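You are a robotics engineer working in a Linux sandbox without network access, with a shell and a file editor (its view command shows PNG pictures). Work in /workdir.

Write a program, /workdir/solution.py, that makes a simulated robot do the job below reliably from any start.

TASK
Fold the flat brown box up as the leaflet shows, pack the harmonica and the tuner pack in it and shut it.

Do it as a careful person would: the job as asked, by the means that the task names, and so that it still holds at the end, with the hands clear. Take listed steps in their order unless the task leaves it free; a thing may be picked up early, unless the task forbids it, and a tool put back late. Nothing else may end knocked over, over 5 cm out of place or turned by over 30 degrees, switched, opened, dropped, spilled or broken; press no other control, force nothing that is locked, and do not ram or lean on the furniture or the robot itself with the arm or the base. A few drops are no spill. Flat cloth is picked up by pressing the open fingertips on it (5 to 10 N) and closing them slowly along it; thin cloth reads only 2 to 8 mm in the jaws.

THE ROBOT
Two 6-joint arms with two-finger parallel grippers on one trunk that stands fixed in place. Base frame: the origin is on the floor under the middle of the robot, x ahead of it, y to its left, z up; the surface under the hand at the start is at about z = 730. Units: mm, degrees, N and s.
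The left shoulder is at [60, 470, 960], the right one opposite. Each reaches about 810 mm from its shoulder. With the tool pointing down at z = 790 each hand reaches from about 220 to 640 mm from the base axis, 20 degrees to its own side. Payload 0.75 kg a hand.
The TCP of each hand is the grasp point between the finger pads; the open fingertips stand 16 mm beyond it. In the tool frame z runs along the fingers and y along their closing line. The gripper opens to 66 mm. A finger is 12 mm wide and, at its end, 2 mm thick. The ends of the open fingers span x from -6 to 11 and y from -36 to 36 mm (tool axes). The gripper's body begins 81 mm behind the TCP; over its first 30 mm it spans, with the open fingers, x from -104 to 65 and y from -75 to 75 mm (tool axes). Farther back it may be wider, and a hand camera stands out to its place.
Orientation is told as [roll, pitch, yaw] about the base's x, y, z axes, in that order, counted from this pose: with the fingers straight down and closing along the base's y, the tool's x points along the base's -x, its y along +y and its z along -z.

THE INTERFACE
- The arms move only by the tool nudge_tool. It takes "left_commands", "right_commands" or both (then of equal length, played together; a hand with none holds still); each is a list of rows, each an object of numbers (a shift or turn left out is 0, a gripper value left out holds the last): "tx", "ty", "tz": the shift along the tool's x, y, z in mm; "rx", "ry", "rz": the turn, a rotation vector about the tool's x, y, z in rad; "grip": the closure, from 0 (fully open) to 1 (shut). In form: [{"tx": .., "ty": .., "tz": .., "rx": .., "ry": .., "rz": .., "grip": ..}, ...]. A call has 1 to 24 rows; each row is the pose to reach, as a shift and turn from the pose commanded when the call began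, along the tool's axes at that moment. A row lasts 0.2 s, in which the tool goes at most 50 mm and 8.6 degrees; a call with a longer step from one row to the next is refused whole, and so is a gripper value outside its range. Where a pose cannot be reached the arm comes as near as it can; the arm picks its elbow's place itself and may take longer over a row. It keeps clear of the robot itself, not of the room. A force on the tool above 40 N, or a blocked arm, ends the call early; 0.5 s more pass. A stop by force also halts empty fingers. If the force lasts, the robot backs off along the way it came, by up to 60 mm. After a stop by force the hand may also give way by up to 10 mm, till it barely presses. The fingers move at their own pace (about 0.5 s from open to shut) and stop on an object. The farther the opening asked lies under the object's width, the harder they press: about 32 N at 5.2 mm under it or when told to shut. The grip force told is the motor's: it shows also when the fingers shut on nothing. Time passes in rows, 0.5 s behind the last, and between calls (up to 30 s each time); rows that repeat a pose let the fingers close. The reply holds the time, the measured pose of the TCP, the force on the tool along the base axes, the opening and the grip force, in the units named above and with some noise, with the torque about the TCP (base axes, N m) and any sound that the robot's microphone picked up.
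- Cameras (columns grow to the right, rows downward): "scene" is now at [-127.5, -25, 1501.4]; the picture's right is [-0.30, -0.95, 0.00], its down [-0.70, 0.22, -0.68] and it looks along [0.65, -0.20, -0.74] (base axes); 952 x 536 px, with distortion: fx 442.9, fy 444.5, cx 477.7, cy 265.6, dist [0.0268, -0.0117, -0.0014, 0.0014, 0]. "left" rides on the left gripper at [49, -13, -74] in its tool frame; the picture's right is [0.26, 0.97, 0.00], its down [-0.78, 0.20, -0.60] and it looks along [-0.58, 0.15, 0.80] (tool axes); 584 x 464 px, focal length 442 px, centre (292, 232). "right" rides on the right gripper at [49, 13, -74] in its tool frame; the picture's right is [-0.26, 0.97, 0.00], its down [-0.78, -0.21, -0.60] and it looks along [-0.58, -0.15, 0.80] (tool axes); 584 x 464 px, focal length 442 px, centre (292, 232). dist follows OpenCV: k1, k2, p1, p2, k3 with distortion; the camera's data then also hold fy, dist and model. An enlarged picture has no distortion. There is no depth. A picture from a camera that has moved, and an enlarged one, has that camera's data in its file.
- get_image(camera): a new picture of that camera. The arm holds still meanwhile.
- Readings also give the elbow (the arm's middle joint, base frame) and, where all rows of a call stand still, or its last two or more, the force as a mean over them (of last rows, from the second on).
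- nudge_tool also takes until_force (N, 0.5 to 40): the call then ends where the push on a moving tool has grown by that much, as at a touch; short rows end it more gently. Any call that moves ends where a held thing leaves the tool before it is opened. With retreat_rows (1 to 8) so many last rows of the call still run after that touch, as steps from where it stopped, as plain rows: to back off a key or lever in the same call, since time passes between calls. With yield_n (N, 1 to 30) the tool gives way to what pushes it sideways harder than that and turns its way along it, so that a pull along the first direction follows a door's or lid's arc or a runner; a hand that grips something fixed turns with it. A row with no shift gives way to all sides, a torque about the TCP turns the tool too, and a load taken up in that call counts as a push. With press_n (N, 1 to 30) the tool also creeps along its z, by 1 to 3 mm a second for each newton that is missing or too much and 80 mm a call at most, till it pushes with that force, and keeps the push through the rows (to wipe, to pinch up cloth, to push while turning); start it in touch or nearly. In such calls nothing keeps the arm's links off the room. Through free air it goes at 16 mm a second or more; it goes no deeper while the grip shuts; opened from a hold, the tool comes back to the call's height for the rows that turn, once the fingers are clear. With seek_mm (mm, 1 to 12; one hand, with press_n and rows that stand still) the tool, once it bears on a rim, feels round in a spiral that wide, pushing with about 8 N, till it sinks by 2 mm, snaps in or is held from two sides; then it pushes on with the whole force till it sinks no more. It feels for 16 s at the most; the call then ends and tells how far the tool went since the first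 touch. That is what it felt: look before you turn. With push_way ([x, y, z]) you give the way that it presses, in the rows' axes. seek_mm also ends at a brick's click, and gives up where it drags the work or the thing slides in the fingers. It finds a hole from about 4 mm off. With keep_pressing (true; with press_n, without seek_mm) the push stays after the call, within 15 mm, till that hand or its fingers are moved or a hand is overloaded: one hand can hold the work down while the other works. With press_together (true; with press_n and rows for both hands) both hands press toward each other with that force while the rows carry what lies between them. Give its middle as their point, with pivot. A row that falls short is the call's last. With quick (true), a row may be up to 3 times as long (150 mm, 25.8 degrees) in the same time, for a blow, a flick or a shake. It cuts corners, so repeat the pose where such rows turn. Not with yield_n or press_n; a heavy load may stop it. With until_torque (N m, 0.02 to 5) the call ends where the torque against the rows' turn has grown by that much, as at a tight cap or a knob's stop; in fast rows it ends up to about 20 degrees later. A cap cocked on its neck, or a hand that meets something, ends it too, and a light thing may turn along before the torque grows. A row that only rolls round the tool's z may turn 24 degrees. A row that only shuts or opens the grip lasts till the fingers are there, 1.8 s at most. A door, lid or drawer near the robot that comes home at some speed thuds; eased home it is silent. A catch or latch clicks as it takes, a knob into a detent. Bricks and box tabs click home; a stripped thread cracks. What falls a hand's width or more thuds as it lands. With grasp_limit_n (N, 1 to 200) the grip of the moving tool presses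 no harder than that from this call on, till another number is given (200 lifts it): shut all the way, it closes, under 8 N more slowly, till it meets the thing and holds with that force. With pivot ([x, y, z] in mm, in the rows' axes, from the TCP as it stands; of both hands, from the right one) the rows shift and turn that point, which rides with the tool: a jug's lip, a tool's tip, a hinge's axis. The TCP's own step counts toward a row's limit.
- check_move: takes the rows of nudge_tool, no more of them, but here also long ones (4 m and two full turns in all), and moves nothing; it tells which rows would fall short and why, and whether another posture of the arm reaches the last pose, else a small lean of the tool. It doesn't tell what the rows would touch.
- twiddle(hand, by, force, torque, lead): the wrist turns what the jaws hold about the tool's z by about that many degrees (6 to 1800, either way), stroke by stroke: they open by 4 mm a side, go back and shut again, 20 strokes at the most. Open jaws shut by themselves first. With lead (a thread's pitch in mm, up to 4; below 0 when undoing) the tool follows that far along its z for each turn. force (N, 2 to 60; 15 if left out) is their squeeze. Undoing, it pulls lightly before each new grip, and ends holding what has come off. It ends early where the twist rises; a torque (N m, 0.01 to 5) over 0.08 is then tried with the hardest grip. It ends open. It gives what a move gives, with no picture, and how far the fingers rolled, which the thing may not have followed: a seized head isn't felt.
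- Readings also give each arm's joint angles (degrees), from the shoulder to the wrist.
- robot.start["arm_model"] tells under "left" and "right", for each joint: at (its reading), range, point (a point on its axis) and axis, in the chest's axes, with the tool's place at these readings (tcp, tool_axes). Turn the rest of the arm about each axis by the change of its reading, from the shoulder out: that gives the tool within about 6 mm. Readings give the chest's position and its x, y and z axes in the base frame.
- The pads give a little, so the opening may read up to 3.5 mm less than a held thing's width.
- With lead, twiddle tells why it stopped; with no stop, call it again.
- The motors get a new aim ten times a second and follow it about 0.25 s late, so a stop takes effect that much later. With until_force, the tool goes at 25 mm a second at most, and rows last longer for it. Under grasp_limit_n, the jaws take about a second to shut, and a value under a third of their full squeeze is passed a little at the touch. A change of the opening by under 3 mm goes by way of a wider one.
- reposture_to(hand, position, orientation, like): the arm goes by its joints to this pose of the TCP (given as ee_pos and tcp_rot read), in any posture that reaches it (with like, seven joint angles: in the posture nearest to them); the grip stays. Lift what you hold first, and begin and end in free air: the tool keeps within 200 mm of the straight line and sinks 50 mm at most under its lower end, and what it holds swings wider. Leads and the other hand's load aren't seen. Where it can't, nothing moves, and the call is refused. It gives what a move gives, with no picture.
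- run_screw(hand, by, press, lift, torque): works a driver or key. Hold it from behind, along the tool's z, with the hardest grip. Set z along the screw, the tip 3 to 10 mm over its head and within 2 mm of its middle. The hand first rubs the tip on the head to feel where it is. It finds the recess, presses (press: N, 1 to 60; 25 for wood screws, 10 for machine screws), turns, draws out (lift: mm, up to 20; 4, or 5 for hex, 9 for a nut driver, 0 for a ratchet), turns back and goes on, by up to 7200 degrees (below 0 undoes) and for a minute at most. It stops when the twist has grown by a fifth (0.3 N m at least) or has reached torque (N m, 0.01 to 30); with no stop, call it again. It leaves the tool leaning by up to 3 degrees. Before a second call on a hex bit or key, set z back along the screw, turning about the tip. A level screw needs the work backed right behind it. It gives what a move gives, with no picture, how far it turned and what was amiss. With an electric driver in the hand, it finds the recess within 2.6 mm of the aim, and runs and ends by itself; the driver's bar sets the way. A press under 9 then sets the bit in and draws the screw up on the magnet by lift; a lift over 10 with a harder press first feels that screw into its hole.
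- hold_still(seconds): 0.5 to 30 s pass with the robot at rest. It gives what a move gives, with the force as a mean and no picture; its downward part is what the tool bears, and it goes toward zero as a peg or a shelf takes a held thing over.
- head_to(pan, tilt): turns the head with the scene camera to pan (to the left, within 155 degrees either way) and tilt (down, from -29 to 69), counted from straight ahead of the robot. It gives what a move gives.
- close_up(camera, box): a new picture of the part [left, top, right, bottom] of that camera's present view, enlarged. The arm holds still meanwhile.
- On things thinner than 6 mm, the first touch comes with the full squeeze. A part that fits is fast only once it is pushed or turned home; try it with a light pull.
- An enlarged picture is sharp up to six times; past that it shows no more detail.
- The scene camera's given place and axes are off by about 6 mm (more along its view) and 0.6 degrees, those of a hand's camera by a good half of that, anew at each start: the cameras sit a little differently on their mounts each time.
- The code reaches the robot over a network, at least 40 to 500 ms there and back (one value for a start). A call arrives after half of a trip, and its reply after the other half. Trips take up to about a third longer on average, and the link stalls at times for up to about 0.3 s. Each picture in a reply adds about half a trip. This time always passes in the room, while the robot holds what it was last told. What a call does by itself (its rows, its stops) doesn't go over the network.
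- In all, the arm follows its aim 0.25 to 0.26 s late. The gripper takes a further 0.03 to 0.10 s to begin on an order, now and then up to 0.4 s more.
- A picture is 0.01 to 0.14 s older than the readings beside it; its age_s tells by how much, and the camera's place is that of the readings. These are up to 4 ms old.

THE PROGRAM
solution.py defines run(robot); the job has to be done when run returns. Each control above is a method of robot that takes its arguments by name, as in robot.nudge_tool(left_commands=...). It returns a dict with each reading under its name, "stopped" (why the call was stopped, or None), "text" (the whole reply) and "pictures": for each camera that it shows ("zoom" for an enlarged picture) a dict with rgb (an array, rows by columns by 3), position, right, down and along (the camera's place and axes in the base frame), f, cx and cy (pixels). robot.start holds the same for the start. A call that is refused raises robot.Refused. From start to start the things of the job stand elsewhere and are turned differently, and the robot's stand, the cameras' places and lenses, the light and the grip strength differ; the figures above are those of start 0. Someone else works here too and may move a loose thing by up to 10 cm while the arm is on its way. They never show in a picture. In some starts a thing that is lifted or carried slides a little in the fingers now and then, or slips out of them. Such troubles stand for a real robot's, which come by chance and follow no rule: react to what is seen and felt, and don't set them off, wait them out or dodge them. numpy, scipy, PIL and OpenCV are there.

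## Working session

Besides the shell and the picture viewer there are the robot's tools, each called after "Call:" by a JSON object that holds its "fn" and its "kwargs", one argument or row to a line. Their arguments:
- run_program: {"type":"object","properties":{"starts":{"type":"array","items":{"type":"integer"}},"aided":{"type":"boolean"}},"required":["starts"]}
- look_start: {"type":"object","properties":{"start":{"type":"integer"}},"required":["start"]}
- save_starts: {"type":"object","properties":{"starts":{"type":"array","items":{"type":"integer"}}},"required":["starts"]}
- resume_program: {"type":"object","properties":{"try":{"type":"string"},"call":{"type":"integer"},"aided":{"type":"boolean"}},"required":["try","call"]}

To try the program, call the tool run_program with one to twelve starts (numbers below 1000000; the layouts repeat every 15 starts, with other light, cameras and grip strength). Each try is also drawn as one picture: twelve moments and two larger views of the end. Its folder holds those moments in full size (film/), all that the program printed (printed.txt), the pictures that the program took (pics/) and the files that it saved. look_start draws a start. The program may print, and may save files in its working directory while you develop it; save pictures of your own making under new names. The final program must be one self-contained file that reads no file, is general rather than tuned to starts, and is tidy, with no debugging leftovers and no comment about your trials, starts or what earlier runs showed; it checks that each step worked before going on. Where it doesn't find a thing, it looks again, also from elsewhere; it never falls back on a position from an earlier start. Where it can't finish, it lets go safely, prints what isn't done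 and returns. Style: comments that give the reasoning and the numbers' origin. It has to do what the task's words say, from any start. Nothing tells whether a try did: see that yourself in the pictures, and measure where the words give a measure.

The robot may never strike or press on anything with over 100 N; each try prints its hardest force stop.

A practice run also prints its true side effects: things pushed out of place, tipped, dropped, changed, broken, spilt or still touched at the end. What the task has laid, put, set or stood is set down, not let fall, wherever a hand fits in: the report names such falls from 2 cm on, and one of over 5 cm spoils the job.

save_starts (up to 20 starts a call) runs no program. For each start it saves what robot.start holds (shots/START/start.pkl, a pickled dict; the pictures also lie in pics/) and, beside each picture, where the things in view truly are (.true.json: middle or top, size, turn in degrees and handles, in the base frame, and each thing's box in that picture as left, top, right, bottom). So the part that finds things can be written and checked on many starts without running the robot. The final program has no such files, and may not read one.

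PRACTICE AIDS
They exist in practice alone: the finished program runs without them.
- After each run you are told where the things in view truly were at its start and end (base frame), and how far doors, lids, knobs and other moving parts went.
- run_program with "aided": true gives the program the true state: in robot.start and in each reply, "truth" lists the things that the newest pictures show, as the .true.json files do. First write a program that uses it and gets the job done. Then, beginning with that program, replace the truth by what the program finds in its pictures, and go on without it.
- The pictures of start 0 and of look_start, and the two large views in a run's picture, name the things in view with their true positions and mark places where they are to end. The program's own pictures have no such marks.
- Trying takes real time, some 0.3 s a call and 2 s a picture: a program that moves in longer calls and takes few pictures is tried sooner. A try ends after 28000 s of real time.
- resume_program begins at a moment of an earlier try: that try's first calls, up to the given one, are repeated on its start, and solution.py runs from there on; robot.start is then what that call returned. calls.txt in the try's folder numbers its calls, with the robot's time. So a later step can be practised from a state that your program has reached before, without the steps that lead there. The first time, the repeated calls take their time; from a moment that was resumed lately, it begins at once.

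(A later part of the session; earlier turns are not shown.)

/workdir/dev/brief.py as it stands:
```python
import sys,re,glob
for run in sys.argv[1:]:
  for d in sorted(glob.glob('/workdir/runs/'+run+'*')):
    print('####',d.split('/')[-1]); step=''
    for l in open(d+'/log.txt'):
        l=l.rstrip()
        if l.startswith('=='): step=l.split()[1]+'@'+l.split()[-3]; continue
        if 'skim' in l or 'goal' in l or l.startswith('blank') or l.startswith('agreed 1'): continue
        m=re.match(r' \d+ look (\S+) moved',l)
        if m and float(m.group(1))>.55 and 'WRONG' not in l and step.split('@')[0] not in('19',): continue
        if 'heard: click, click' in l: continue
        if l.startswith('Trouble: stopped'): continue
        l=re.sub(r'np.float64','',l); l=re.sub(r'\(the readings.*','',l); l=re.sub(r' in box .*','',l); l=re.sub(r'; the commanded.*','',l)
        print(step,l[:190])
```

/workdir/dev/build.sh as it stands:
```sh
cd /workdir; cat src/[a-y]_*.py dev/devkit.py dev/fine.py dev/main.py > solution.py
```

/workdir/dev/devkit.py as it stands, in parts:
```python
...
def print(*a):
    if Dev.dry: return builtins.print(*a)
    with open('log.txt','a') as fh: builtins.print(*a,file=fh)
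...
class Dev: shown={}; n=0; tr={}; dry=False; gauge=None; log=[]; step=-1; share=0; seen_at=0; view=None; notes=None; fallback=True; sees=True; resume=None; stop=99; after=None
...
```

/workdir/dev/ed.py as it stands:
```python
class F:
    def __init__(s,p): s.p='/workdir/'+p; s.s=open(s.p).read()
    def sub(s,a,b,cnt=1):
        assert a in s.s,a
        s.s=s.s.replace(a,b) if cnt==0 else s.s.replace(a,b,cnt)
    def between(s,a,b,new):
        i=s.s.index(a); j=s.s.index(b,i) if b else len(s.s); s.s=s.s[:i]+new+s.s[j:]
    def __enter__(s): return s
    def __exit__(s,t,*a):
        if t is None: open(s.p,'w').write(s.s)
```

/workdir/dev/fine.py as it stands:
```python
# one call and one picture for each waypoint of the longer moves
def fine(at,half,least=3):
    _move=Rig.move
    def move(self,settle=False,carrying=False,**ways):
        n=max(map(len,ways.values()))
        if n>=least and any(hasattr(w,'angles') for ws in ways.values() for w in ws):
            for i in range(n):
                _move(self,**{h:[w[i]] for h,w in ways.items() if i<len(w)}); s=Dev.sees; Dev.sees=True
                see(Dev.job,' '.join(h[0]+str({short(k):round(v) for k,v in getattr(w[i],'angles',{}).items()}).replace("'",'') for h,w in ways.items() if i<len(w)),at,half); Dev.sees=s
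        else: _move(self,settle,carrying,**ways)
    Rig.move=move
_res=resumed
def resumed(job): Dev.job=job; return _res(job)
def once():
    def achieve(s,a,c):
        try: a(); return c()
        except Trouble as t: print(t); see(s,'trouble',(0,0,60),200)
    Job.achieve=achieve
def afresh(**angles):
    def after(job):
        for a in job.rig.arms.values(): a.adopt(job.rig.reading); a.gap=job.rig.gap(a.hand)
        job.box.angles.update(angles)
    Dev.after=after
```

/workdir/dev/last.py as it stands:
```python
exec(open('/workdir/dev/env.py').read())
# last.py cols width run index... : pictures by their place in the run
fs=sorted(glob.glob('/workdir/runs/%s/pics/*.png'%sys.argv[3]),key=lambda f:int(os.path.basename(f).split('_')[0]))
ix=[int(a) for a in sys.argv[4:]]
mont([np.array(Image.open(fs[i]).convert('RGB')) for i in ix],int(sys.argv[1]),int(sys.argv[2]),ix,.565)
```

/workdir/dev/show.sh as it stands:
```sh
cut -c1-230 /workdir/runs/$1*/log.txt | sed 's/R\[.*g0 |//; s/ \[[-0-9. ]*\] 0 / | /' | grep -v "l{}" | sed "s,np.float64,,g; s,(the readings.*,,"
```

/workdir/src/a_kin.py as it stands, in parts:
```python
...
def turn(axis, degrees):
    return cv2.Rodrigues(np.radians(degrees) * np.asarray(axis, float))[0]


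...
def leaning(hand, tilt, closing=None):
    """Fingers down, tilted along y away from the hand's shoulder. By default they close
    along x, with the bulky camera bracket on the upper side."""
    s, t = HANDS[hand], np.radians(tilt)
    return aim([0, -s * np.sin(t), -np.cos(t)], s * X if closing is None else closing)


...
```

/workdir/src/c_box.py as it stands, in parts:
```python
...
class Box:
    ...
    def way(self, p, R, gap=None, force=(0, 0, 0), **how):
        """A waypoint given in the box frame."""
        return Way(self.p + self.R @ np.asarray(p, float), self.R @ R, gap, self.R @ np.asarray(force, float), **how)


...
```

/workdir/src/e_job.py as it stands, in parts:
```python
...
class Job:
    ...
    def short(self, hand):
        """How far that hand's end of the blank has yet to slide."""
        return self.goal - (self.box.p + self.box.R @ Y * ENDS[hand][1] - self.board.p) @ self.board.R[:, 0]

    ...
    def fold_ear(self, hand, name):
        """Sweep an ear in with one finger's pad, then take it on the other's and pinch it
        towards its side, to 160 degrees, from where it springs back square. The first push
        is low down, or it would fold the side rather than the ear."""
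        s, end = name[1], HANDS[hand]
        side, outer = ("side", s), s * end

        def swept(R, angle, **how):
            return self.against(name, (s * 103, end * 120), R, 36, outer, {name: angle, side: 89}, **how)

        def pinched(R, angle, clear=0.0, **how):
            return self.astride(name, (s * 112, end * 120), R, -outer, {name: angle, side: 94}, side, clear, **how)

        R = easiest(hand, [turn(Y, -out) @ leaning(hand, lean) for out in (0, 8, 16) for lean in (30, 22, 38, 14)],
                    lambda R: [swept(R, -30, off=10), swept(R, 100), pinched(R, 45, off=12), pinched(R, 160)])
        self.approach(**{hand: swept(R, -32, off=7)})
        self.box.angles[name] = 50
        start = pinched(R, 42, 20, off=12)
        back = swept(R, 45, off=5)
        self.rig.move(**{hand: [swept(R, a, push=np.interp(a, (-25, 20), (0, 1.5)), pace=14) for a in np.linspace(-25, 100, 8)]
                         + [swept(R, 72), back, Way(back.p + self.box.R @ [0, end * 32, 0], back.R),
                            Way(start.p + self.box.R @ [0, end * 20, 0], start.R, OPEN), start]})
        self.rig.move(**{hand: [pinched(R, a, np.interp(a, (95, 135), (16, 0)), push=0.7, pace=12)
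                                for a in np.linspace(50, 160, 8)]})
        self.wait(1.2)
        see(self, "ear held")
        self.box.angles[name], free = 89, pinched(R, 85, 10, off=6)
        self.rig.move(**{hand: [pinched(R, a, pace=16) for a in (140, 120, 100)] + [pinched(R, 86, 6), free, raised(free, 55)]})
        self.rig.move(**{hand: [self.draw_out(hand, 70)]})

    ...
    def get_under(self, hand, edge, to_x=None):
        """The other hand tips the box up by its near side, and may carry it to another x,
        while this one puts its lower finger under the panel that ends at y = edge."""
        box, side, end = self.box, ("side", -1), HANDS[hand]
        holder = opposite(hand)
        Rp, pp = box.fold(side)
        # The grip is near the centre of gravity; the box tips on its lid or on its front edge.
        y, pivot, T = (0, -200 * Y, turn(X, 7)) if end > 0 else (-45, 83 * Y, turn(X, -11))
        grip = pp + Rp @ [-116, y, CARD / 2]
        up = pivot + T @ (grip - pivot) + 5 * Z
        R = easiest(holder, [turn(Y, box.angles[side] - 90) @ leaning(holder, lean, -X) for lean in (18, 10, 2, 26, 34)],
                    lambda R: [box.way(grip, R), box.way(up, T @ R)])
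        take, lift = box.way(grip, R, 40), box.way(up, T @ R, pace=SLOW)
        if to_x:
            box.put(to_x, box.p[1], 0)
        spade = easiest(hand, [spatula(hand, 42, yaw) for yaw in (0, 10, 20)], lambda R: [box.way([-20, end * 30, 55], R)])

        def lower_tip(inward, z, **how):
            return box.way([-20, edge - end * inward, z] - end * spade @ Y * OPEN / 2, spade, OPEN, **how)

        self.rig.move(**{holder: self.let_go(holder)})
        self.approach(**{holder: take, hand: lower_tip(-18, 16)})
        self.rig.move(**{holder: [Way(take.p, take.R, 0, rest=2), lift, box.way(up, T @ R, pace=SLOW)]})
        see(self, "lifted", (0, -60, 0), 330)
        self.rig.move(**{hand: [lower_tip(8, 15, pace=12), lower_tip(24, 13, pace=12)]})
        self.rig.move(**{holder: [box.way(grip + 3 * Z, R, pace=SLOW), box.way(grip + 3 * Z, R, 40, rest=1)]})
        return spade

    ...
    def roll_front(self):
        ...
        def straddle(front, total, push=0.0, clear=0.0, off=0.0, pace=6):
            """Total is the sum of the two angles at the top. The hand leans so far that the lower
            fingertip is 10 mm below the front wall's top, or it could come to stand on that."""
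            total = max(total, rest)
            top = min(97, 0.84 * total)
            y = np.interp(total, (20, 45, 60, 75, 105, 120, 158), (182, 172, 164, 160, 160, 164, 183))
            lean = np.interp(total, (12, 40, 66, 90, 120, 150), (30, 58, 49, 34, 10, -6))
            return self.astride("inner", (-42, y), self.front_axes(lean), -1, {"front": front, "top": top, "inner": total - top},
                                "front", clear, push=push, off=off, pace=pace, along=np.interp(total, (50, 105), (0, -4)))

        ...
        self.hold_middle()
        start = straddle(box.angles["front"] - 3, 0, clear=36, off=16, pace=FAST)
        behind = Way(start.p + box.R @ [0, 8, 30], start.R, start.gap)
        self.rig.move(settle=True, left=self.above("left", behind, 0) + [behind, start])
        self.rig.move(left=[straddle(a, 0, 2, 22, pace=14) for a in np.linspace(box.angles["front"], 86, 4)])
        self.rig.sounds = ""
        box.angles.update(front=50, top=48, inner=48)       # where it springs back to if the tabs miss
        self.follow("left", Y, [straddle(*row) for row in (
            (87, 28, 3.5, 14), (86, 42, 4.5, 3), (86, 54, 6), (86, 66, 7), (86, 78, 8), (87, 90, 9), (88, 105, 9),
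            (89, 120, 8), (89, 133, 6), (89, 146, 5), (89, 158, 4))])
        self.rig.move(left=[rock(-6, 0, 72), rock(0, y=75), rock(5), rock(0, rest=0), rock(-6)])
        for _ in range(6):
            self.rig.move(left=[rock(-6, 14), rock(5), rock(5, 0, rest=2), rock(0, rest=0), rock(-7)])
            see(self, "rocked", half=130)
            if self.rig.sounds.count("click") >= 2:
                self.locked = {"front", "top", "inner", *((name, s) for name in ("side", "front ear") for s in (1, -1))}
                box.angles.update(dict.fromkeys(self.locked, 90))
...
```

```bash
cd /workdir; sh dev/show.sh 058;  cat > dev/main.py <<'E'
Dev.resume=('044_start18',8); once(); Dev.stop=9
E
sh dev/build.sh
```

```text
== 8 roll the front wall over and lock it: call 85 t 215
 88 look 0.97 moved [ 0.1 -0.8] err [0.4 0.1 0. ] front=49 inner=9 | front 48, top 49, inner 6 
  93 [87, 46, 9] lead 0.0: L[-43 80 49] e[-1 0 -3] F[-2 3 2] g63  | side- 91, front 78, top 65
  95 [86, 46, 9] lead -0.1: L[-43 76 55] e[-1 1 -4] F[-1 2 -3] g45  | front 80, top 61, fear+ 89
  97 [86, 46, 9] lead -0.8: L[-43 75 56] e[-1 2 -5] F[0 2 -5] g40  | front 84, top 57
  99 [86, 55, 11] lead -1.4: L[-43 72 55] e[-1 0 -1] F[0 3 0] g36  | front 88
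  101 [86, 66, 12] lead -0.1: L[-43 73 52] e[-1 0 -1] F[1 1 0] g32  | top 69
  103 [87, 76, 14] lead 0.2: L[-43 73 44] e[-2 1 -6] F[-2 3 5] g32  | front 86, top 91, inner 10
  105 [88, 88, 17] lead -0.8: L[-43 72 42] e[-1 2 -5] F[-2 4 10] g28  | inner 25
  107 [89, 97, 23] lead -1.5: L[-43 70 35] e[-1 2 -7] F[-1 0 6] g33  | front 88, top 97, inner 32
  109 [89, 97, 36] lead -1.9: L[-42 68 28] e[-1 2 -6] F[-4 2 5] g31  | inner 42
  111 [89, 97, 49] lead -2.1: L[-41 71 19] e[1 4 -7] F[-4 6 4] g28  | inner 54
  113 [89, 97, 61] lead -3.6: L[-39 72 13] e[3 5 -4] F[-5 6 5] g27  | inner 62
   # 114 heard: click, click
  116 rocked: L[-37 80 14] e[4 2 0] F[-7 11 4] g9  | fear- 90, front 90, top 82, inner 99
 118 look 0.90 moved [1.8 1.4] err [ 0.2 -0.3 -0.1]  |  
The box is folded, packed and shut.
```

Call:
{"fn": "resume_program", "kwargs": {
  "try": "044_start18",
  "call": 80,
  "aided": true
}}

```text
start 18: the program ran to its end; ended at 193 s after 41 calls; force stops 0; side effects: gear box is still touched; picture: runs/059_start18/film.png
truly, at the start (base frame, mm): flat brown box middle [456.0, 15.0, 739.0], turned -179.0 degrees; harmonica middle [407.0, 301.0, 748.0], turned 162.0 degrees; flat brown box inside top [456.0, 13.0, 741.0], turned -179.0 degrees; tuner pack middle [517.0, -376.0, 749.0], turned -168.0 degrees; flat brown box right front ear middle [342.0, 121.0, 739.0], turned to -0.0 degrees (shut 90.0, open 0.0); flat brown box right lid wing middle [356.0, -201.0, 739.0], turned to 0.0 degrees (shut 90.0, open 0.0); flat brown box lid middle [459.0, -197.0, 739.0], turned to 0.0 degrees (shut 90.0, open 0.0); flat brown box right side middle [343.0, 13.0, 739.0], turned to -0.0 degrees (shut 90.0, open 0.0); flat brown box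 right back ear middle [345.0, -94.0, 739.0], turned to 0.0 degrees (shut 90.0, open 0.0); flat brown box front wall middle [455.0, 123.0, 739.0], turned to -0.0 degrees (shut 90.0, open 0.0); flat brown box wall top middle [454.0, 153.0, 739.0], turned to -0.0 degrees (shut 90.0, open 0.0); flat brown box inner wall middle [454.0, 182.0, 739.0], turned to -0.0 degrees (shut 90.0, open 0.0); flat brown box lid flap middle [460.0, -295.0, 739.0], turned to 0.0 degrees (shut 90.0, open 0.0); flat brown box back wall middle [458.0, -94.0, 739.0], turned to -0.0 degrees (shut 90.0, open 0.0); black work board middle [457.0, -63.0, 734.0], turned -89.0 degrees; flat brown box left lid wing middle [561.0, -199.0, 739.0], turned to 0.0 degrees (shut 90.0, open 0.0)
truly, at the end (base frame, mm): flat brown box middle [435.0, 16.0, 739.0], turned 176.0 degrees; harmonica middle [407.0, 301.0, 748.0], turned 162.0 degrees; flat brown box inside top [434.0, 14.0, 741.0], turned 176.0 degrees; tuner pack middle [517.0, -376.0, 749.0], turned -168.0 degrees; flat brown box left side middle [523.0, 10.0, 766.0], turned to 84.6 degrees (shut 90.0, open 0.0); black work board middle [457.0, -63.0, 734.0], turned -89.0 degrees; flat brown box inner wall middle [440.0, 106.0, 798.0], turned to 72.3 degrees (shut 90.0, open 0.0); flat brown box right front ear middle [381.0, 99.0, 768.0], turned to 87.5 degrees (shut 90.0, open 0.0); flat brown box wall top middle [442.0, 130.0, 785.0], turned to 33.3 degrees (shut 90.0, open 0.0); flat brown box back wall middle [428.0, -92.0, 740.0], turned to 0.2 degrees (shut 90.0, open 0.0); flat brown box front wall middle [441.0, 114.0, 761.0], turned to 52.1 degrees (shut 90.0, open 0.0); flat brown box left back ear middle [520.0, -97.0, 766.0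], turned to -6.0 degrees (shut 90.0, open 0.0); flat brown box left front ear middle [499.0, 92.0, 769.0], turned to 86.7 degrees (shut 90.0, open 0.0); flat brown box right side middle [346.0, 22.0, 766.0], turned to 85.9 degrees (shut 90.0, open 0.0); flat brown box right back ear middle [334.0, -85.0, 766.0], turned to -10.1 degrees (shut 90.0, open 0.0); flat brown box lid middle [421.0, -195.0, 740.0], turned to -0.2 degrees (shut 90.0, open 0.0)
truly, parts that move: flat brown box right front ear turns from 90 (shut) to 0 (open) degrees: -0 at the start, -0 to 100.7 on the way, 87.5 at the end; flat brown box right lid wing turns from 90 (shut) to 0 (open) degrees: 0 at the start, 0 to 0 on the way, 0 at the end; flat brown box lid turns from 90 (shut) to 0 (open) degrees: 0 at the start, -0.2 to 0 on the way, -0.2 at the end; flat brown box right side turns from 90 (shut) to 0 (open) degrees: -0 at the start, -0 to 87.9 on the way, 85.9 at the end; flat brown box right back ear turns from 90 (shut) to 0 (open) degrees: 0 at the start, -10.1 to 0 on the way, -10.1 at the end; flat brown box front wall turns from 90 (shut) to 0 (open) degrees: -0 at the start, -0 to 91.6 on the way, 52.1 at the end; flat brown box wall top turns from 90 (shut) to 0 (open) degrees: -0 at the start, -0 to 59.9 on the way, 33.3 at the end; flat brown box inner wall turns from 90 (shut) to 0 (open) degrees: -0 at the start, -0 to 119.8 on the way, 72.3 at the end
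```

```bash
cd /workdir; sh dev/show.sh 059
```

```text
== 8 roll the front wall over and lock it: call 82 t 150
  86 [87, 24, 4] lead 0.0: L[-44 79 79] e[-2 -4 -1] F[0 1 2] g45  | fear- 92, front 91, top 18, inner 8, fear+ 92
  88 [86, 35, 7] lead 3.7: L[-45 73 66] e[-3 -7 0] F[0 0 6] g49  | top 24, inner 11
  90 [86, 45, 9] lead 6.2: L[-45 75 62] e[-3 -5 1] F[0 2 4] g41  | fear- 100, top 26, fear+ 103
  92 [86, 55, 11] lead 5.1: L[-45 71 60] e[-3 -7 4] F[0 1 5] g37  | top 37
  94 [86, 66, 12] lead 7.0: L[-44 72 58] e[-3 -9 5] F[1 0 6] g33  | top 44
  96 [87, 76, 14] lead 8.5: L[-45 73 55] e[-4 -7 5] F[0 0 6] g33  | top 56, fear+ 100
  98 [88, 88, 17] lead 7.4: L[-45 72 51] e[-3 -6 4] F[-5 6 18] g29  | fear- 98, top 54, inner 41, fear+ 98
  100 [89, 97, 23] lead 6.8: L[-49 73 34] e[-7 -3 -8] F[-2 -1 4] g29  | fear- 89, side- 87, front 88, top 58, inner 85, fear+ 89, side+ 87
  102 [89, 97, 36] lead 4.1: L[-48 72 26] e[-6 0 -9] F[-3 0 2] g31  | inner 93
  104 [89, 97, 49] lead 1.0: L[-46 71 18] e[-4 2 -8] F[-2 2 4] g30  | inner 99
  106 [89, 97, 61] lead -0.9: L[-44 72 11] e[-2 2 -6] F[-4 3 4] g24  | inner 106
  109 rocked: L[-44 79 10] e[-2 1 -4] F[-6 7 1] g9  | front 90, inner 120
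  111 rocked: L[-43 79 11] e[-1 1 -3] F[-6 8 5] g9  | 
  113 rocked: L[-43 79 11] e[-1 1 -3] F[-6 7 2] g9  | 
  115 rocked: L[-43 79 11] e[-1 0 -3] F[-5 7 3] g9  | 
  117 rocked: L[-43 78 12] e[-1 0 -2] F[-7 9 6] g9  | 
  119 rocked: L[-43 79 12] e[-1 0 -2] F[-6 8 5] g9  | top 60
 121 look 0.95 moved [ 0.4 -0.2] err [-0.2 -0.2  0.1] front=50 inner=49 | front 52, top 33, inner 72, fear+ 87, side+ 85 | WRONG top 52/33 inner 49/72
Not done: roll the front wall over and lock it.
```

```bash
cd /workdir; grep -h -B1 -A1 "lifted" runs/0{40,41,42,43,44,51}*/log.txt | cut -c1-200 | sed 's/L\[.*g[0-9]* R\[.*g[0-9]* |//' | grep -v "^--" | grep -v "^==" | head -40; for r in runs/044_start* runs/052_start*; do echo $r $(sed -n '1,/== 8 /p' $r/log.txt | grep -o "side[+-] [0-9]*\(,\| \|$\)" | tr -d ',\n' | sed 's/side//g; s/\([+-]\) /\1/g'); done
```

```text
  76 lifted:  [-4.4  3.1  0.2] 7 back 2, side- 81
 80 look 0.84 moved [ 5.2 -4.8] err [ 0.6  0.1 -0.1] front=10 | back 0, front 9, top 4, inner 4 
  119 lifted:  [-2.  -1.5 -0.3] 7 back -2, inner 97
 123 look 0.71 moved [3.2 2.7] err [ 0.1 -0.8 -0.2] back=5 | lid 4 
  117 lifted:  [-0.9 -5.  -0.7] 3 back -4, lid -2
 121 look 0.62 moved [2.  6.5] err [ 1.  -0.4 -0.1] back=0 |  
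runs/044_start16 +13 +86-86-84
runs/044_start17 -12 -87 +84 -82
runs/044_start18 +13 +84-86-83
runs/044_start19 +12 +85 -86-84
runs/044_start20 -12 -91+86-88 -84
runs/044_start21 +11 +90-85-83
runs/052_start22 -13 -89+86 -84
runs/052_start23 -12 -90 +86 -86 -83
runs/052_start24 +14 +88 -90+86 -83
runs/052_start25 -12 -92 +84 -89
runs/052_start26 -10 -92+90-89 -86
runs/052_start27 -10 -92 +87-86 -84
runs/052_start28
runs/052_start29 +14 +91-90 -87 -84
```

```bash
cd /workdir; cat > dev/main.py <<'E'
Dev.resume=('052_start27',6); once(); Dev.stop=8; fine((-50,60,30),130,2)
E
sh dev/build.sh
```

```text
(no output)
```

Call:
{"fn": "resume_program", "kwargs": {
  "try": "052_start27",
  "call": 85,
  "aided": true
}}

```text
start 27: the program ran to its end; ended at 228 s after 99 calls; force stops 0; side effects: gear box is still touched; picture: runs/060_start27/film.png
truly, at the start (base frame, mm): flat brown box middle [395.0, 1.0, 739.0], turned 180.0 degrees; harmonica middle [347.0, 319.0, 748.0], turned 97.0 degrees; flat brown box inside top [395.0, -1.0, 741.0], turned 180.0 degrees; tuner pack middle [315.0, -486.0, 749.0], turned 62.0 degrees; flat brown box lid middle [395.0, -211.0, 739.0], turned to 0.0 degrees (shut 90.0, open 0.0); flat brown box right lid wing middle [292.0, -214.0, 739.0], turned to 0.0 degrees (shut 90.0, open 0.0); flat brown box lid flap middle [395.0, -309.0, 739.0], turned to 0.0 degrees (shut 90.0, open 0.0); flat brown box back wall middle [395.0, -108.0, 739.0], turned to -0.0 degrees (shut 90.0, open 0.0); flat brown box right back ear middle [282.0, -107.0, 739.0], turned to 0.0 degrees (shut 90.0, open 0.0); flat brown box left lid wing middle [497.0, -214.0, 739.0], turned to 0.0 degrees (shut 90.0, open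 0.0); flat brown box right front ear middle [282.0, 108.0, 739.0], turned to -0.0 degrees (shut 90.0, open 0.0); flat brown box front wall middle [395.0, 109.0, 739.0], turned to -0.0 degrees (shut 90.0, open 0.0); flat brown box wall top middle [395.0, 139.0, 739.0], turned to -0.0 degrees (shut 90.0, open 0.0); black work board middle [395.0, -77.0, 734.0], turned -90.0 degrees; flat brown box inner wall middle [395.0, 168.0, 739.0], turned to -0.0 degrees (shut 90.0, open 0.0); flat brown box right side middle [282.0, 1.0, 739.0], turned to -0.0 degrees (shut 90.0, open 0.0)
truly, at the end (base frame, mm): flat brown box middle [429.0, 13.0, 739.0], turned -177.0 degrees; harmonica middle [347.0, 319.0, 748.0], turned 97.0 degrees; flat brown box inside top [429.0, 11.0, 741.0], turned -177.0 degrees; tuner pack middle [315.0, -486.0, 749.0], turned 62.0 degrees; flat brown box left side middle [517.0, 17.0, 766.0], turned to 86.5 degrees (shut 90.0, open 0.0); flat brown box inner wall middle [422.0, 148.0, 806.0], turned to 1.4 degrees (shut 90.0, open 0.0); flat brown box back wall middle [434.0, -95.0, 740.0], turned to 0.4 degrees (shut 90.0, open 0.0); flat brown box left back ear middle [529.0, -89.0, 765.0], turned to -13.0 degrees (shut 90.0, open 0.0); flat brown box left front ear middle [484.0, 96.0, 768.0], turned to 85.4 degrees (shut 90.0, open 0.0); black work board middle [395.0, -77.0, 734.0], turned -90.0 degrees; flat brown box wall top middle [423.0, 133.0, 781.0], turned to 9.7 degrees (shut 90.0, open 0.0); flat brown box front wall middle [424.0, 113.0, 759.0], turned to 46.4 degrees (shut 90.0, open 0.0); flat brown box right side middle [342.0, 8.0, 766.0], turned to 88.7 degrees (shut 90.0, open 0.0); flat brown box right front ear middle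 [367.0, 89.0, 767.0], turned to 88.2 degrees (shut 90.0, open 0.0); flat brown box right back ear middle [332.0, -96.0, 766.0], turned to -31.7 degrees (shut 90.0, open 0.0); flat brown box lid middle [440.0, -198.0, 740.0], turned to -0.4 degrees (shut 90.0, open 0.0)
truly, parts that move: flat brown box lid turns from 90 (shut) to 0 (open) degrees: 0 at the start, -0.9 to 0.1 on the way, -0.4 at the end; flat brown box right lid wing turns from 90 (shut) to 0 (open) degrees: 0 at the start, 0 to 7.2 on the way, 1.3 at the end; flat brown box lid flap turns from 90 (shut) to 0 (open) degrees: 0 at the start, 0 to 0 on the way, -0 at the end; flat brown box back wall turns from 90 (shut) to 0 (open) degrees: -0 at the start, -0.1 to 15.5 on the way, 0.4 at the end; flat brown box right back ear turns from 90 (shut) to 0 (open) degrees: 0 at the start, -58.2 to 2.3 on the way, -31.7 at the end; flat brown box left lid wing turns from 90 (shut) to 0 (open) degrees: 0 at the start, 0 to 0.1 on the way, 0.1 at the end; flat brown box right front ear turns from 90 (shut) to 0 (open) degrees: -0 at the start, -58.2 to 158.7 on the way, 88.2 at the end; flat brown box front wall turns from 90 (shut) to 0 (open) degrees: -0 at the start, -0 to 90.5 on the way, 46.4 at the end
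```

```bash
cd /workdir; sh dev/show.sh 060 | sed 's/F\[[^]]*\]//g' | cut -c1-150 | head -36
```

```text
== 6 fold the near front ear in: call 87 t 162
  91 l{fear-: -32, side-: 89}: L[-103 104  21] e[2 0 4]  g36  | 
  93 l{fear-: -25, side-: 89}: L[-95 114 19] e[-2 1 1]  g36  | fear- -29
  95 l{fear-: -7, side-: 89}: L[-77 120 18] e[-1 1 0]  g36  | fear- -10
  97 l{fear-: 11, side-: 89}: L[-63 121 19] e[0 1 1]  g36  | fear- 6
  99 l{fear-: 29, side-: 89}: L[-52 117 20] e[0 1 1]  g36  | fear- 24
  101 l{fear-: 46, side-: 89}: L[-42 112 19] e[-1 1 1]  g36  | fear- 42
  103 l{fear-: 64, side-: 89}: L[-34 102 20] e[0 1 2]  g36  | fear- 62
  105 l{fear-: 82, side-: 89}: L[-29 90 20] e[-1 0 2]  g36  | fear- 81
  107 l{fear-: 100, side-: 89}: L[-28 77 20] e[-2 0 1]  g36  | fear- 102
  109 l{fear-: 72, side-: 89}: L[-29 95 23] e[2 -1 4]  g36  | fear- 74
  111 l{fear-: 45, side-: 89}: L[-45 111 23] e[1 -3 4]  g36  | fear- 50, side- 90
  117 l{fear-: 42, side-: 94}: L[-96 122 26] e[-2 -1 0]  g43  | 
  119 l{fear-: 50, side-: 94}: L[-82 111 26] e[-2 -1 1]  g45  | 
  121 l{fear-: 66, side-: 94}: L[-77 102 25] e[-1 1 0]  g53  | fear- 64
  123 l{fear-: 81, side-: 94}: L[-75 92 24] e[-1 1 0]  g58  | fear- 80
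  125 l{fear-: 97, side-: 94}: L[-73 81 25] e[-1 2 1]  g59  | fear- 95
  127 l{fear-: 113, side-: 94}: L[-71 69 24] e[-1 2 0]  g51  | fear- 111
  129 l{fear-: 129, side-: 94}: L[-69 57 25] e[0 1 0]  g40  | fear- 126, side- 87
  131 l{fear-: 144, side-: 94}: L[-73 49 24] e[-1 2 -1]  g30  | fear- 144, side- 91
  133 l{fear-: 160, side-: 94}: L[-78 42 25] e[-1 2 -1]  g19  | fear- 159, side- 89
  135 ear held: L[-78 42 25] e[-1 2 -1]  g19  | 
  137 l{fear-: 140, side-: 94}: L[-71 48 27] e[0 -1 3]  g32  | fear- 141
  139 l{fear-: 120, side-: 94}: L[-66 59 28] e[0 -3 3]  g40  | fear- 124
  141 l{fear-: 100, side-: 94}: L[-64 74 28] e[1 -2 4]  g43  | fear- 103, side- 92
  143 l{fear-: 86, side-: 94}: L[-66 86 28] e[2 -1 4]  g49  | fear- 88
  145 l{fear-: 85, side-: 94}: L[-68 92 28] e[3 -2 4]  g52  | 
 149 look 0.89 moved [ 0.3 -0. ] err [0.3 0.1 0. ] fear-=88 |  
== 7 raise the front wall: call 149 t 198
  153 lifted: L[-20 187 40] e[0 -2 1]  g65 R[-85 -5 59] e[1 0 -1]  g2 | [0.3 0.1 0.2] 8 back 3, side- 87
 157 look 0.90 moved [-0.9 -1. ] err [-0.6  0.1  0.1] front=12 | back 0, front 10, top 5, inner 4 
  159 l{front: 20, top: 4, inner: 3}: L[-20 145 56] e[0 -1 2]  g66  | front 18, top 8, inner 6
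  161 l{front: 34, top: 4, inner: 3}: L[-21 133 79] e[-1 0 1]  g66  | front 32
  163 l{front: 48, top: 4, inner: 3}: L[-21 118 96] e[-1 1 1]  g66  | front 45
  165 l{front: 62, top: 4, inner: 3}: L[-21 99 108] e[-1 1 0]  g66  | front 58
  167 l{front: 76, top: 4, inner: 3}: L[-21 78 113] e[-1 1 -2]  g66  | front 72, fear+ 88
```

```bash
cd /workdir; cat > /tmp/e.py <<'E'
exec(open('/workdir/dev/ed.py').read())
with F('src/e_job.py') as f:
    f.sub('''[pinched(R, a, np.interp(a, (95, 135), (16, 0)), push=0.7, pace=12)
                                for a in np.linspace(50, 160, 8)]})''','''[pinched(R, a, np.interp(a, (85, 110), (14, 0)), push=0.7, pace=6)
                                for a in np.linspace(50, 160, 12)]})''')
    f.sub('{name: angle, side: 94}','{name: angle, side: 95}')
    f.sub('turn(Y, box.angles[side] - 90) @ leaning(holder, lean, -X)','turn(Y, box.angles[side] - 90 + inward) @ leaning(holder, lean, -X)')
    f.sub('''        y, pivot, T = (0, -200 * Y, turn(X, 7)) if end > 0 else (-45, 83 * Y, turn(X, -11))''','''        # While the side is still loose it is held a little inward, or the weight would open it.
        y, pivot, T, inward = (0, -200 * Y, turn(X, 7), 3) if end > 0 else (-45, 83 * Y, turn(X, -11), 0)''')
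    f.sub('def lower_tip(inward, z, **how):\n            return box.way([-20, edge - end * inward, z]','def lower_tip(under, z, **how):\n            return box.way([-20, edge - end * under, z]')
    f.sub("(86, 54, 6), (86, 66, 7), (86, 78, 8), (87, 90, 9), (88, 105, 9)","(85, 54, 6), (84, 66, 7), (83, 78, 8), (84, 90, 9), (87, 105, 9)")
    f.sub("along=np.interp(total, (50, 105), (0, -4)))","along=np.interp(total, (90, 120), (0, -4)))")
E
python3 /tmp/e.py; cat > dev/main.py <<'E'
Dev.resume=('044_start18',8); once(); Dev.stop=9
E
sh dev/build.sh; python3 dev/brief.py 052_start29 052_start28 052_start23 | cut -c1-200 | head -50; grep -h -A1 "== 9 \|== 10 " runs/052_start2[24]/log.txt | cut -c1-160
```

```text
#### 052_start29
0@2 agreed 0.99
0@2 calibrated: gauge [ 2.2 -0.3 -0. ] heights [1.  0.9] board ((-0.1), (0.0))
1@20 short [-2.7  2.1]
3@56  63 look 0.95 moved [-1.4  1.6] err [ 1.4 -0.  -0.1] side+=91 | fear+ -27, side+ 91, bear+ -27 | WRONG bear+ -11/-27
11@121  128 look 0.42 moved [5.2 0.4] err [  8.7 -32.4  -0.3] back=-1 |
11@121    POSE FROM TRUTH
11@121 Trouble: a place is out of the right hand's reach
11@121   129 trouble: L[-1 -20  5] e[0 0 0] F[1 -1 26] g66 R[-90 -305  35] e[1 0 0] F[-1 -2 2] g64 | [ 0.  0. -0.] 0
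11@121 FAILED
11@121  141 look 0.09 moved [  2.3 -14. ] err [  8.6 -49.   -7.4] back=-7 | bear- 85 | WRONG back -7/0
11@121    POSE FROM TRUTH
11@121 Trouble: a place is out of the right hand's reach
11@121   142 trouble: L[1 -20  5] e[1 2 0] F[2 0 35] g66 R[-91 -307  34] e[0 -1 -1] F[-2 0 2] g64 | [ 0.  0. -0.] 0
11@121 FAILED
11@121  154 look 0.38 moved [2.2 3.6] err [  8.1 -31.2  -0.2] back=-1 |
11@121    POSE FROM TRUTH
11@121 Trouble: a place is out of the right hand's reach
11@121   155 trouble: L[1 -21  5] e[-1 1 0] F[-2 2 32] g66 R[-90 -306  33] e[-1 0 -2] F[-1 0 2] g64 | [ 0.  0. -0.] 0
11@121 FAILED
11@121 Trouble: a place is out of the right hand's reach
11@121   168 trouble: L[1 11 4] e[-2 0 0] F[-2 1 25] g66 R[-24 -287  35] e[-1 0 0] F[-1 -2 1] g64 | [ 0.9 -0.3 -0. ] 0
11@121 FAILED
11@121 Not done: raise the back wall; bend the far wing; bend the near wing; bend the flap; fold the far wing in; fold the near wing in; pack the harmonica; pack the tuner pack; shut the lid.
#### 052_start28
0@2 agreed 0.99
0@2 calibrated: gauge [-5.9  2.7  0.8] heights [1.6 1.1] board ((0.1), (-0.0))
1@20 short [-36.2   1.6]
1@20 short [ 6.3 -5.9]
1@20 STOP 81 stopped in row 1 (left hand): the force on the tool passed its limit at 54 N 
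1@20   82 trouble: L[-98 165 -2] e[0 0 0] F[-6 5 10] g0 R[67 -304  4] e[4 1 4] F[0 0 0] g0 | [ 2.1 -2.1  1.1] 0
1@20 FAILED
1@20 short [ 1.3 14.4]
1@20 STOP 138 stopped in row 1 (right hand): the force on the tool passed its limit at 50 N 
1@20   139 trouble: L[19 131 186] e[-2 3 -4] F[-1 1 0] g66 R[-89 -307  -3] e[0 0 0] F[-4 -2 10] g0 | [ 0.1 -1.1  0. ] 0
1@20 FAILED
1@20 short [ 0.8 13.1]
1@20 short [ 0.8 13.1]
1@20 short [ 0.7 13. ]
1@20 FAILED
1@20 FAILED
1@20 short [ 0.7 13. ]
1@20 short [ 0.7 12.9]
1@20 short [ 0.7 12.9]
1@20 FAILED
1@20 FAILED
1@20 Not done: slide it to the board's edge; start a side's crease; fold the far side up; fold the near side up; fold the near front ear in; fold the far front ear in; raise the front wall; roll 
#### 052_start23
0@2 agreed 0.95
0@2 calibrated: gauge [-1.3  1.1  0.4] heights [-0.4  0.5] board ((0.0), (0.0))
== 9 fold the far back ear in: call 95 t 232
 106 look 0.87 moved [-2.7  0.9] err [ 0.2 -0.7 -0. ] bear+=22 | bear+ 21, top 84, inner 97, side+ 91 
--
== 10 fold the near back ear in: call 121 t 290
 129 look 0.88 moved [2.  2.6] err [ 0.8 -0.9  0.1] bear-=88 | bear- 89 
--
== 9 fold the far back ear in: call 93 t 224
 104 look 0.88 moved [-2.   1.7] err [-0.   0.4  0.1] bear+=25 | bear+ 24 
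--
== 10 fold the near back ear in: call 119 t 282
 127 look 0.89 moved [2.4 2.9] err [ 0.3  0.4 -0.1] bear-=86 | bear- 88 
```

Call:
{"fn": "resume_program", "kwargs": {
  "try": "044_start18",
  "call": 80,
  "aided": true
}}

```text
start 18: the program ran to its end; ended at 196 s after 41 calls; force stops 0; side effects: gear box is still touched; picture: runs/061_start18/film.png
truly, at the start (base frame, mm): flat brown box middle [456.0, 15.0, 739.0], turned -179.0 degrees; harmonica middle [407.0, 301.0, 748.0], turned 162.0 degrees; flat brown box inside top [456.0, 13.0, 741.0], turned -179.0 degrees; tuner pack middle [517.0, -376.0, 749.0], turned -168.0 degrees; flat brown box right front ear middle [342.0, 121.0, 739.0], turned to -0.0 degrees (shut 90.0, open 0.0); flat brown box right lid wing middle [356.0, -201.0, 739.0], turned to 0.0 degrees (shut 90.0, open 0.0); flat brown box lid middle [459.0, -197.0, 739.0], turned to 0.0 degrees (shut 90.0, open 0.0); flat brown box right side middle [343.0, 13.0, 739.0], turned to -0.0 degrees (shut 90.0, open 0.0); flat brown box right back ear middle [345.0, -94.0, 739.0], turned to 0.0 degrees (shut 90.0, open 0.0); flat brown box front wall middle [455.0, 123.0, 739.0], turned to -0.0 degrees (shut 90.0, open 0.0); flat brown box wall top middle [454.0, 153.0, 739.0], turned to -0.0 degrees (shut 90.0, open 0.0); flat brown box inner wall middle [454.0, 182.0, 739.0], turned to -0.0 degrees (shut 90.0, open 0.0); flat brown box lid flap middle [460.0, -295.0, 739.0], turned to 0.0 degrees (shut 90.0, open 0.0); flat brown box back wall middle [458.0, -94.0, 739.0], turned to -0.0 degrees (shut 90.0, open 0.0); black work board middle [457.0, -63.0, 734.0], turned -89.0 degrees; flat brown box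 left lid wing middle [561.0, -199.0, 739.0], turned to 0.0 degrees (shut 90.0, open 0.0)
truly, at the end (base frame, mm): flat brown box middle [435.0, 16.0, 739.0], turned 176.0 degrees; harmonica middle [407.0, 301.0, 748.0], turned 162.0 degrees; flat brown box inside top [435.0, 14.0, 741.0], turned 176.0 degrees; tuner pack middle [517.0, -376.0, 749.0], turned -168.0 degrees; flat brown box left side middle [523.0, 10.0, 766.0], turned to 84.6 degrees (shut 90.0, open 0.0); black work board middle [457.0, -63.0, 734.0], turned -89.0 degrees; flat brown box inner wall middle [441.0, 106.0, 798.0], turned to 72.3 degrees (shut 90.0, open 0.0); flat brown box right front ear middle [381.0, 99.0, 768.0], turned to 87.5 degrees (shut 90.0, open 0.0); flat brown box wall top middle [442.0, 130.0, 785.0], turned to 33.3 degrees (shut 90.0, open 0.0); flat brown box back wall middle [428.0, -92.0, 739.0], turned to 0.2 degrees (shut 90.0, open 0.0); flat brown box front wall middle [441.0, 114.0, 761.0], turned to 52.3 degrees (shut 90.0, open 0.0); flat brown box left back ear middle [520.0, -97.0, 766.0], turned to -6.0 degrees (shut 90.0, open 0.0); flat brown box left front ear middle [500.0, 92.0, 769.0], turned to 86.7 degrees (shut 90.0, open 0.0); flat brown box right side middle [346.0, 22.0, 766.0], turned to 85.9 degrees (shut 90.0, open 0.0); flat brown box right back ear middle [334.0, -85.0, 766.0], turned to -10.1 degrees (shut 90.0, open 0.0); flat brown box lid middle [421.0, -195.0, 740.0], turned to -0.2 degrees (shut 90.0, open 0.0)
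truly, parts that move: flat brown box right front ear turns from 90 (shut) to 0 (open) degrees: -0 at the start, -0 to 104.6 on the way, 87.5 at the end; flat brown box right lid wing turns from 90 (shut) to 0 (open) degrees: 0 at the start, 0 to 0 on the way, 0 at the end; flat brown box lid turns from 90 (shut) to 0 (open) degrees: 0 at the start, -0.2 to 0 on the way, -0.2 at the end; flat brown box right side turns from 90 (shut) to 0 (open) degrees: -0 at the start, -0 to 88 on the way, 85.9 at the end; flat brown box right back ear turns from 90 (shut) to 0 (open) degrees: 0 at the start, -10.1 to 0 on the way, -10.1 at the end; flat brown box front wall turns from 90 (shut) to 0 (open) degrees: -0 at the start, -0 to 92.1 on the way, 52.3 at the end; flat brown box wall top turns from 90 (shut) to 0 (open) degrees: -0 at the start, -0 to 60.6 on the way, 33.3 at the end; flat brown box inner wall turns from 90 (shut) to 0 (open) degrees: -0 at the start, -0 to 119.9 on the way, 72.3 at the end
```

```bash
cd /workdir; sh dev/show.sh 061
```

```text
== 8 roll the front wall over and lock it: call 82 t 150
  86 [87, 24, 4] lead 0.0: L[-45 79 79] e[-3 -4 0] F[0 1 2] g45  | fear- 92, front 91, top 18, inner 8, fear+ 92
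  88 [86, 35, 7] lead 3.5: L[-46 75 64] e[-4 -4 -2] F[0 0 5] g49  | fear- 96, top 23, inner 11, fear+ 98
  90 [85, 45, 9] lead 4.4: L[-46 76 62] e[-4 -3 0] F[-1 3 3] g40  | fear- 105, top 26, fear+ 107
  92 [84, 55, 11] lead 3.8: L[-45 73 61] e[-4 -7 4] F[-1 2 5] g36  | top 33
  94 [83, 66, 12] lead 6.2: L[-45 77 59] e[-3 -6 4] F[0 1 6] g32  | fear- 102, top 36, fear+ 105
  96 [84, 76, 14] lead 5.8: L[-45 76 56] e[-3 -4 5] F[-2 0 7] g31  | fear- 98, top 51, fear+ 100
  98 [87, 88, 17] lead 4.9: L[-44 74 52] e[-2 -3 4] F[-6 6 19] g29  | top 56, inner 38
  100 [89, 97, 23] lead 3.5: L[-47 71 36] e[-5 -2 -6] F[-3 0 5] g29  | fear- 89, side- 86, front 88, inner 81, fear+ 89
  102 [89, 97, 36] lead 2.5: L[-48 69 28] e[-6 -1 -6] F[-3 0 4] g31  | inner 88
  104 [89, 97, 49] lead 1.6: L[-46 70 20] e[-4 0 -6] F[-2 2 5] g30  | inner 98, side+ 87
  106 [89, 97, 61] lead 0.4: L[-45 71 12] e[-3 0 -5] F[-3 1 3] g26  | inner 105
  109 rocked: L[-44 78 12] e[-2 0 -2] F[-6 7 2] g9  | side- 88, front 90, top 60, inner 120
  111 rocked: L[-44 78 13] e[-2 0 -1] F[-8 9 6] g9  | 
  113 rocked: L[-43 78 12] e[-1 0 -2] F[-5 6 2] g9  | 
  115 rocked: L[-43 78 13] e[-1 0 -1] F[-4 6 4] g9  | 
  117 rocked: L[-43 78 13] e[-1 0 -1] F[-5 7 3] g9  | 
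  119 rocked: L[-43 78 13] e[-1 0 -1] F[-5 6 4] g9  | 
 121 look 0.95 moved [ 0.3 -0.2] err [-0.2 -0.1  0.1] front=50 inner=49 | side- 86, front 52, top 33, inner 72, fear+ 87 | WRONG top 51/33 inner 49/72
Not done: roll the front wall over and lock it.
```

```bash
cd /workdir; cat > /tmp/e.py <<'E'
exec(open('/workdir/dev/ed.py').read())
with F('src/e_job.py') as f:
    f.sub("(85, 54, 6), (84, 66, 7), (83, 78, 8), (84, 90, 9), (87, 105, 9)","(86, 54, 6), (85, 66, 7), (85, 78, 8), (86, 90, 9), (88, 105, 9)")
    f.sub('''        self.rig.move(**{hand: [lower_tip(8, 15, pace=12), lower_tip(24, 13, pace=12)]})
''','''        self.rig.move(**{hand: [lower_tip(8, 15, pace=12)]})
        see(self, "in 8", (0, -60, 0), 330)
        self.rig.move(**{hand: [lower_tip(24, 13, pace=12)]})
        see(self, "in 24", (0, -60, 0), 330)
''')
E
python3 /tmp/e.py; cat > dev/main.py <<'E'
Dev.resume=('052_start29',11); once(); Dev.stop=12
_see=see
def see(job,*a,**k):
    _see(job,*a,**k); print('      ',{short(n):(t['centre'],t['tilt']) for n,(c,t) in Dev.tr.items() if c==Dev.n and n in('floor','lid','flap')})
E
sh dev/build.sh
```

```text
(no output)
```

Call:
{"fn": "resume_program", "kwargs": {
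  "try": "052_start29",
  "call": 121,
  "aided": true
}}

```text
start 29: the program crashed; ended at 328 s after 6 calls; force stops 0; side effects: gear box right side is still touched; gear box flap is still touched; picture: runs/062_start29/film.png
truly, at the start (base frame, mm): flat brown box middle [445.0, 100.0, 739.0], turned -177.0 degrees; harmonica middle [425.0, 378.0, 748.0], turned 32.0 degrees; flat brown box inside top [445.0, 98.0, 741.0], turned -177.0 degrees; tuner pack middle [406.0, -313.0, 749.0], turned 85.0 degrees; flat brown box inner wall middle [435.0, 267.0, 739.0], turned to -0.0 degrees (shut 90.0, open 0.0); flat brown box wall top middle [436.0, 238.0, 739.0], turned to -0.0 degrees (shut 90.0, open 0.0); flat brown box front wall middle [438.0, 208.0, 739.0], turned to -0.0 degrees (shut 90.0, open 0.0); flat brown box right back ear middle [338.0, -14.0, 739.0], turned to 0.0 degrees (shut 90.0, open 0.0); flat brown box right front ear middle [325.0, 201.0, 739.0], turned to -0.0 degrees (shut 90.0, open 0.0); flat brown box right lid wing middle [355.0, -120.0, 739.0], turned to 0.0 degrees (shut 90.0, open 0.0); flat brown box right side middle [332.0, 93.0, 739.0], turned to -0.0 degrees (shut 90.0, open 0.0); flat brown box left front ear middle [551.0, 214.0, 739.0], turned to -0.0 degrees (shut 90.0, open 0.0); flat brown box back wall middle [451.0, -8.0, 739.0], turned to -0.0 degrees (shut 90.0, open 0.0); black work board middle [449.0, 22.0, 734.0], turned -87.0 degrees; flat brown box lid middle [457.0, -111.0, 739.0], turned to 0.0 degrees (shut 90.0, open 0.0); flat brown box left side middle [558.0, 107.0, 739.0], turned to -0.0 degrees (shut 90.0, open 0.0)
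truly, at the end (base frame, mm): flat brown box middle [387.0, 115.0, 767.0], turned -171.0 degrees; harmonica middle [425.0, 378.0, 748.0], turned 32.0 degrees; tuner pack middle [406.0, -312.0, 749.0], turned 85.0 degrees; flat brown box right side middle [301.0, 106.0, 794.0], turned to 91.2 degrees (shut 90.0, open 0.0); flat brown box right back ear middle [343.0, 35.0, 808.0], turned to 90.1 degrees (shut 90.0, open 0.0); flat brown box lid flap middle [437.0, -187.0, 812.0], turned to 0.1 degrees (shut 90.0, open 0.0); flat brown box back wall middle [404.0, 10.0, 787.0], turned to -2.9 degrees (shut 90.0, open 0.0); flat brown box right lid wing middle [320.0, -111.0, 801.0], turned to 0.2 degrees (shut 90.0, open 0.0); flat brown box inner wall middle [374.0, 193.0, 780.0], turned to 97.8 degrees (shut 90.0, open 0.0); flat brown box wall top middle [373.0, 201.0, 805.0], turned to 81.3 degrees (shut 90.0, open 0.0); flat brown box front wall middle [373.0, 199.0, 778.0], turned to 89.5 degrees (shut 90.0, open 0.0); flat brown box left back ear middle [454.0, 54.0, 808.0], turned to 90.3 degrees (shut 90.0, open 0.0); flat brown box lid middle [421.0, -91.0, 800.0], turned to -1.5 degrees (shut 90.0, open 0.0); black work board middle [449.0, 23.0, 734.0], turned -87.0 degrees; flat brown box left side middle [471.0, 134.0, 793.0], turned to 91.4 degrees (shut 90.0, open 0.0); flat brown box left front ear middle [429.0, 205.0, 777.0], turned to 89.6 degrees (shut 90.0, open 0.0)
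truly, parts that move: flat brown box inner wall turns from 90 (shut) to 0 (open) degrees: -0 at the start, -0 to 100.9 on the way, 97.8 at the end; flat brown box wall top turns from 90 (shut) to 0 (open) degrees: -0 at the start, -0.1 to 96.7 on the way, 81.3 at the end; flat brown box front wall turns from 90 (shut) to 0 (open) degrees: -0 at the start, -0 to 90.5 on the way, 89.5 at the end; flat brown box right back ear turns from 90 (shut) to 0 (open) degrees: 0 at the start, -43.5 to 161.4 on the way, 90.1 at the end; flat brown box right front ear turns from 90 (shut) to 0 (open) degrees: -0 at the start, -43.5 to 160.3 on the way, 89.6 at the end; flat brown box right lid wing turns from 90 (shut) to 0 (open) degrees: 0 at the start, 0 to 0.2 on the way, 0.2 at the end; flat brown box right side turns from 90 (shut) to 0 (open) degrees: -0 at the start, -0 to 150.5 on the way, 91.2 at the end; flat brown box left front ear turns from 90 (shut) to 0 (open) degrees: -0 at the start, -51.8 to 157.8 on the way, 89.6 at the end
Traceback (most recent call last):
  File "solution.py", line 1625, in run
    if not job.achieve(action, check):
           ~~~~~~~~~~~^^^^^^^^^^^^^^^
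  File "solution.py", line 1749, in achieve
    try: a(); return c()
         ~^^
  File "solution.py", line 1336, in raise_back
    spade = self.get_under("right", -332, max(385, self.board.p[0] - BOARD_WIDTH / 2 + 88))
  File "solution.py", line 1241, in get_under
    see(self, "lifted", (0, -60, 0), 330)
    ~~~^^^^^^^^^^^^^^^^^^^^^^^^^^^^^^^^^^
  File "solution.py", line 1760, in see
    _see(job,*a,**k); print('      ',{short(n):(t['centre'],t['tilt']) for n,(c,t) in Dev.tr.items() if c==Dev.n and n in('floor','lid','flap')})
                                                            ~^^^^^^^^
KeyError: 'tilt'
```

```bash
cd /workdir; cut -c1-200 runs/062*/log.txt; python3 dev/last.py 3 520 062_start29 3 4 5
```

```text
== 11 raise the back wall: call 123 t 315
  127 lifted: L[-74 -33 63] e[13 4 4] F[4 -5 -3] g2 R[-23 -322  39] e[-3 4 0] F[-2 0 1] g64 | [ -4.2 -19.1  -9.4] 11 back -3Traceback (most recent call last):
  File "/workdir/dev/last.py", line 5, in <module>
    mont([np.array(Image.open(fs[i]).convert('RGB')) for i in ix],int(sys.argv[1]),int(sys.argv[2]),ix,.565)
                              ~~^^^
IndexError: list index out of range
```

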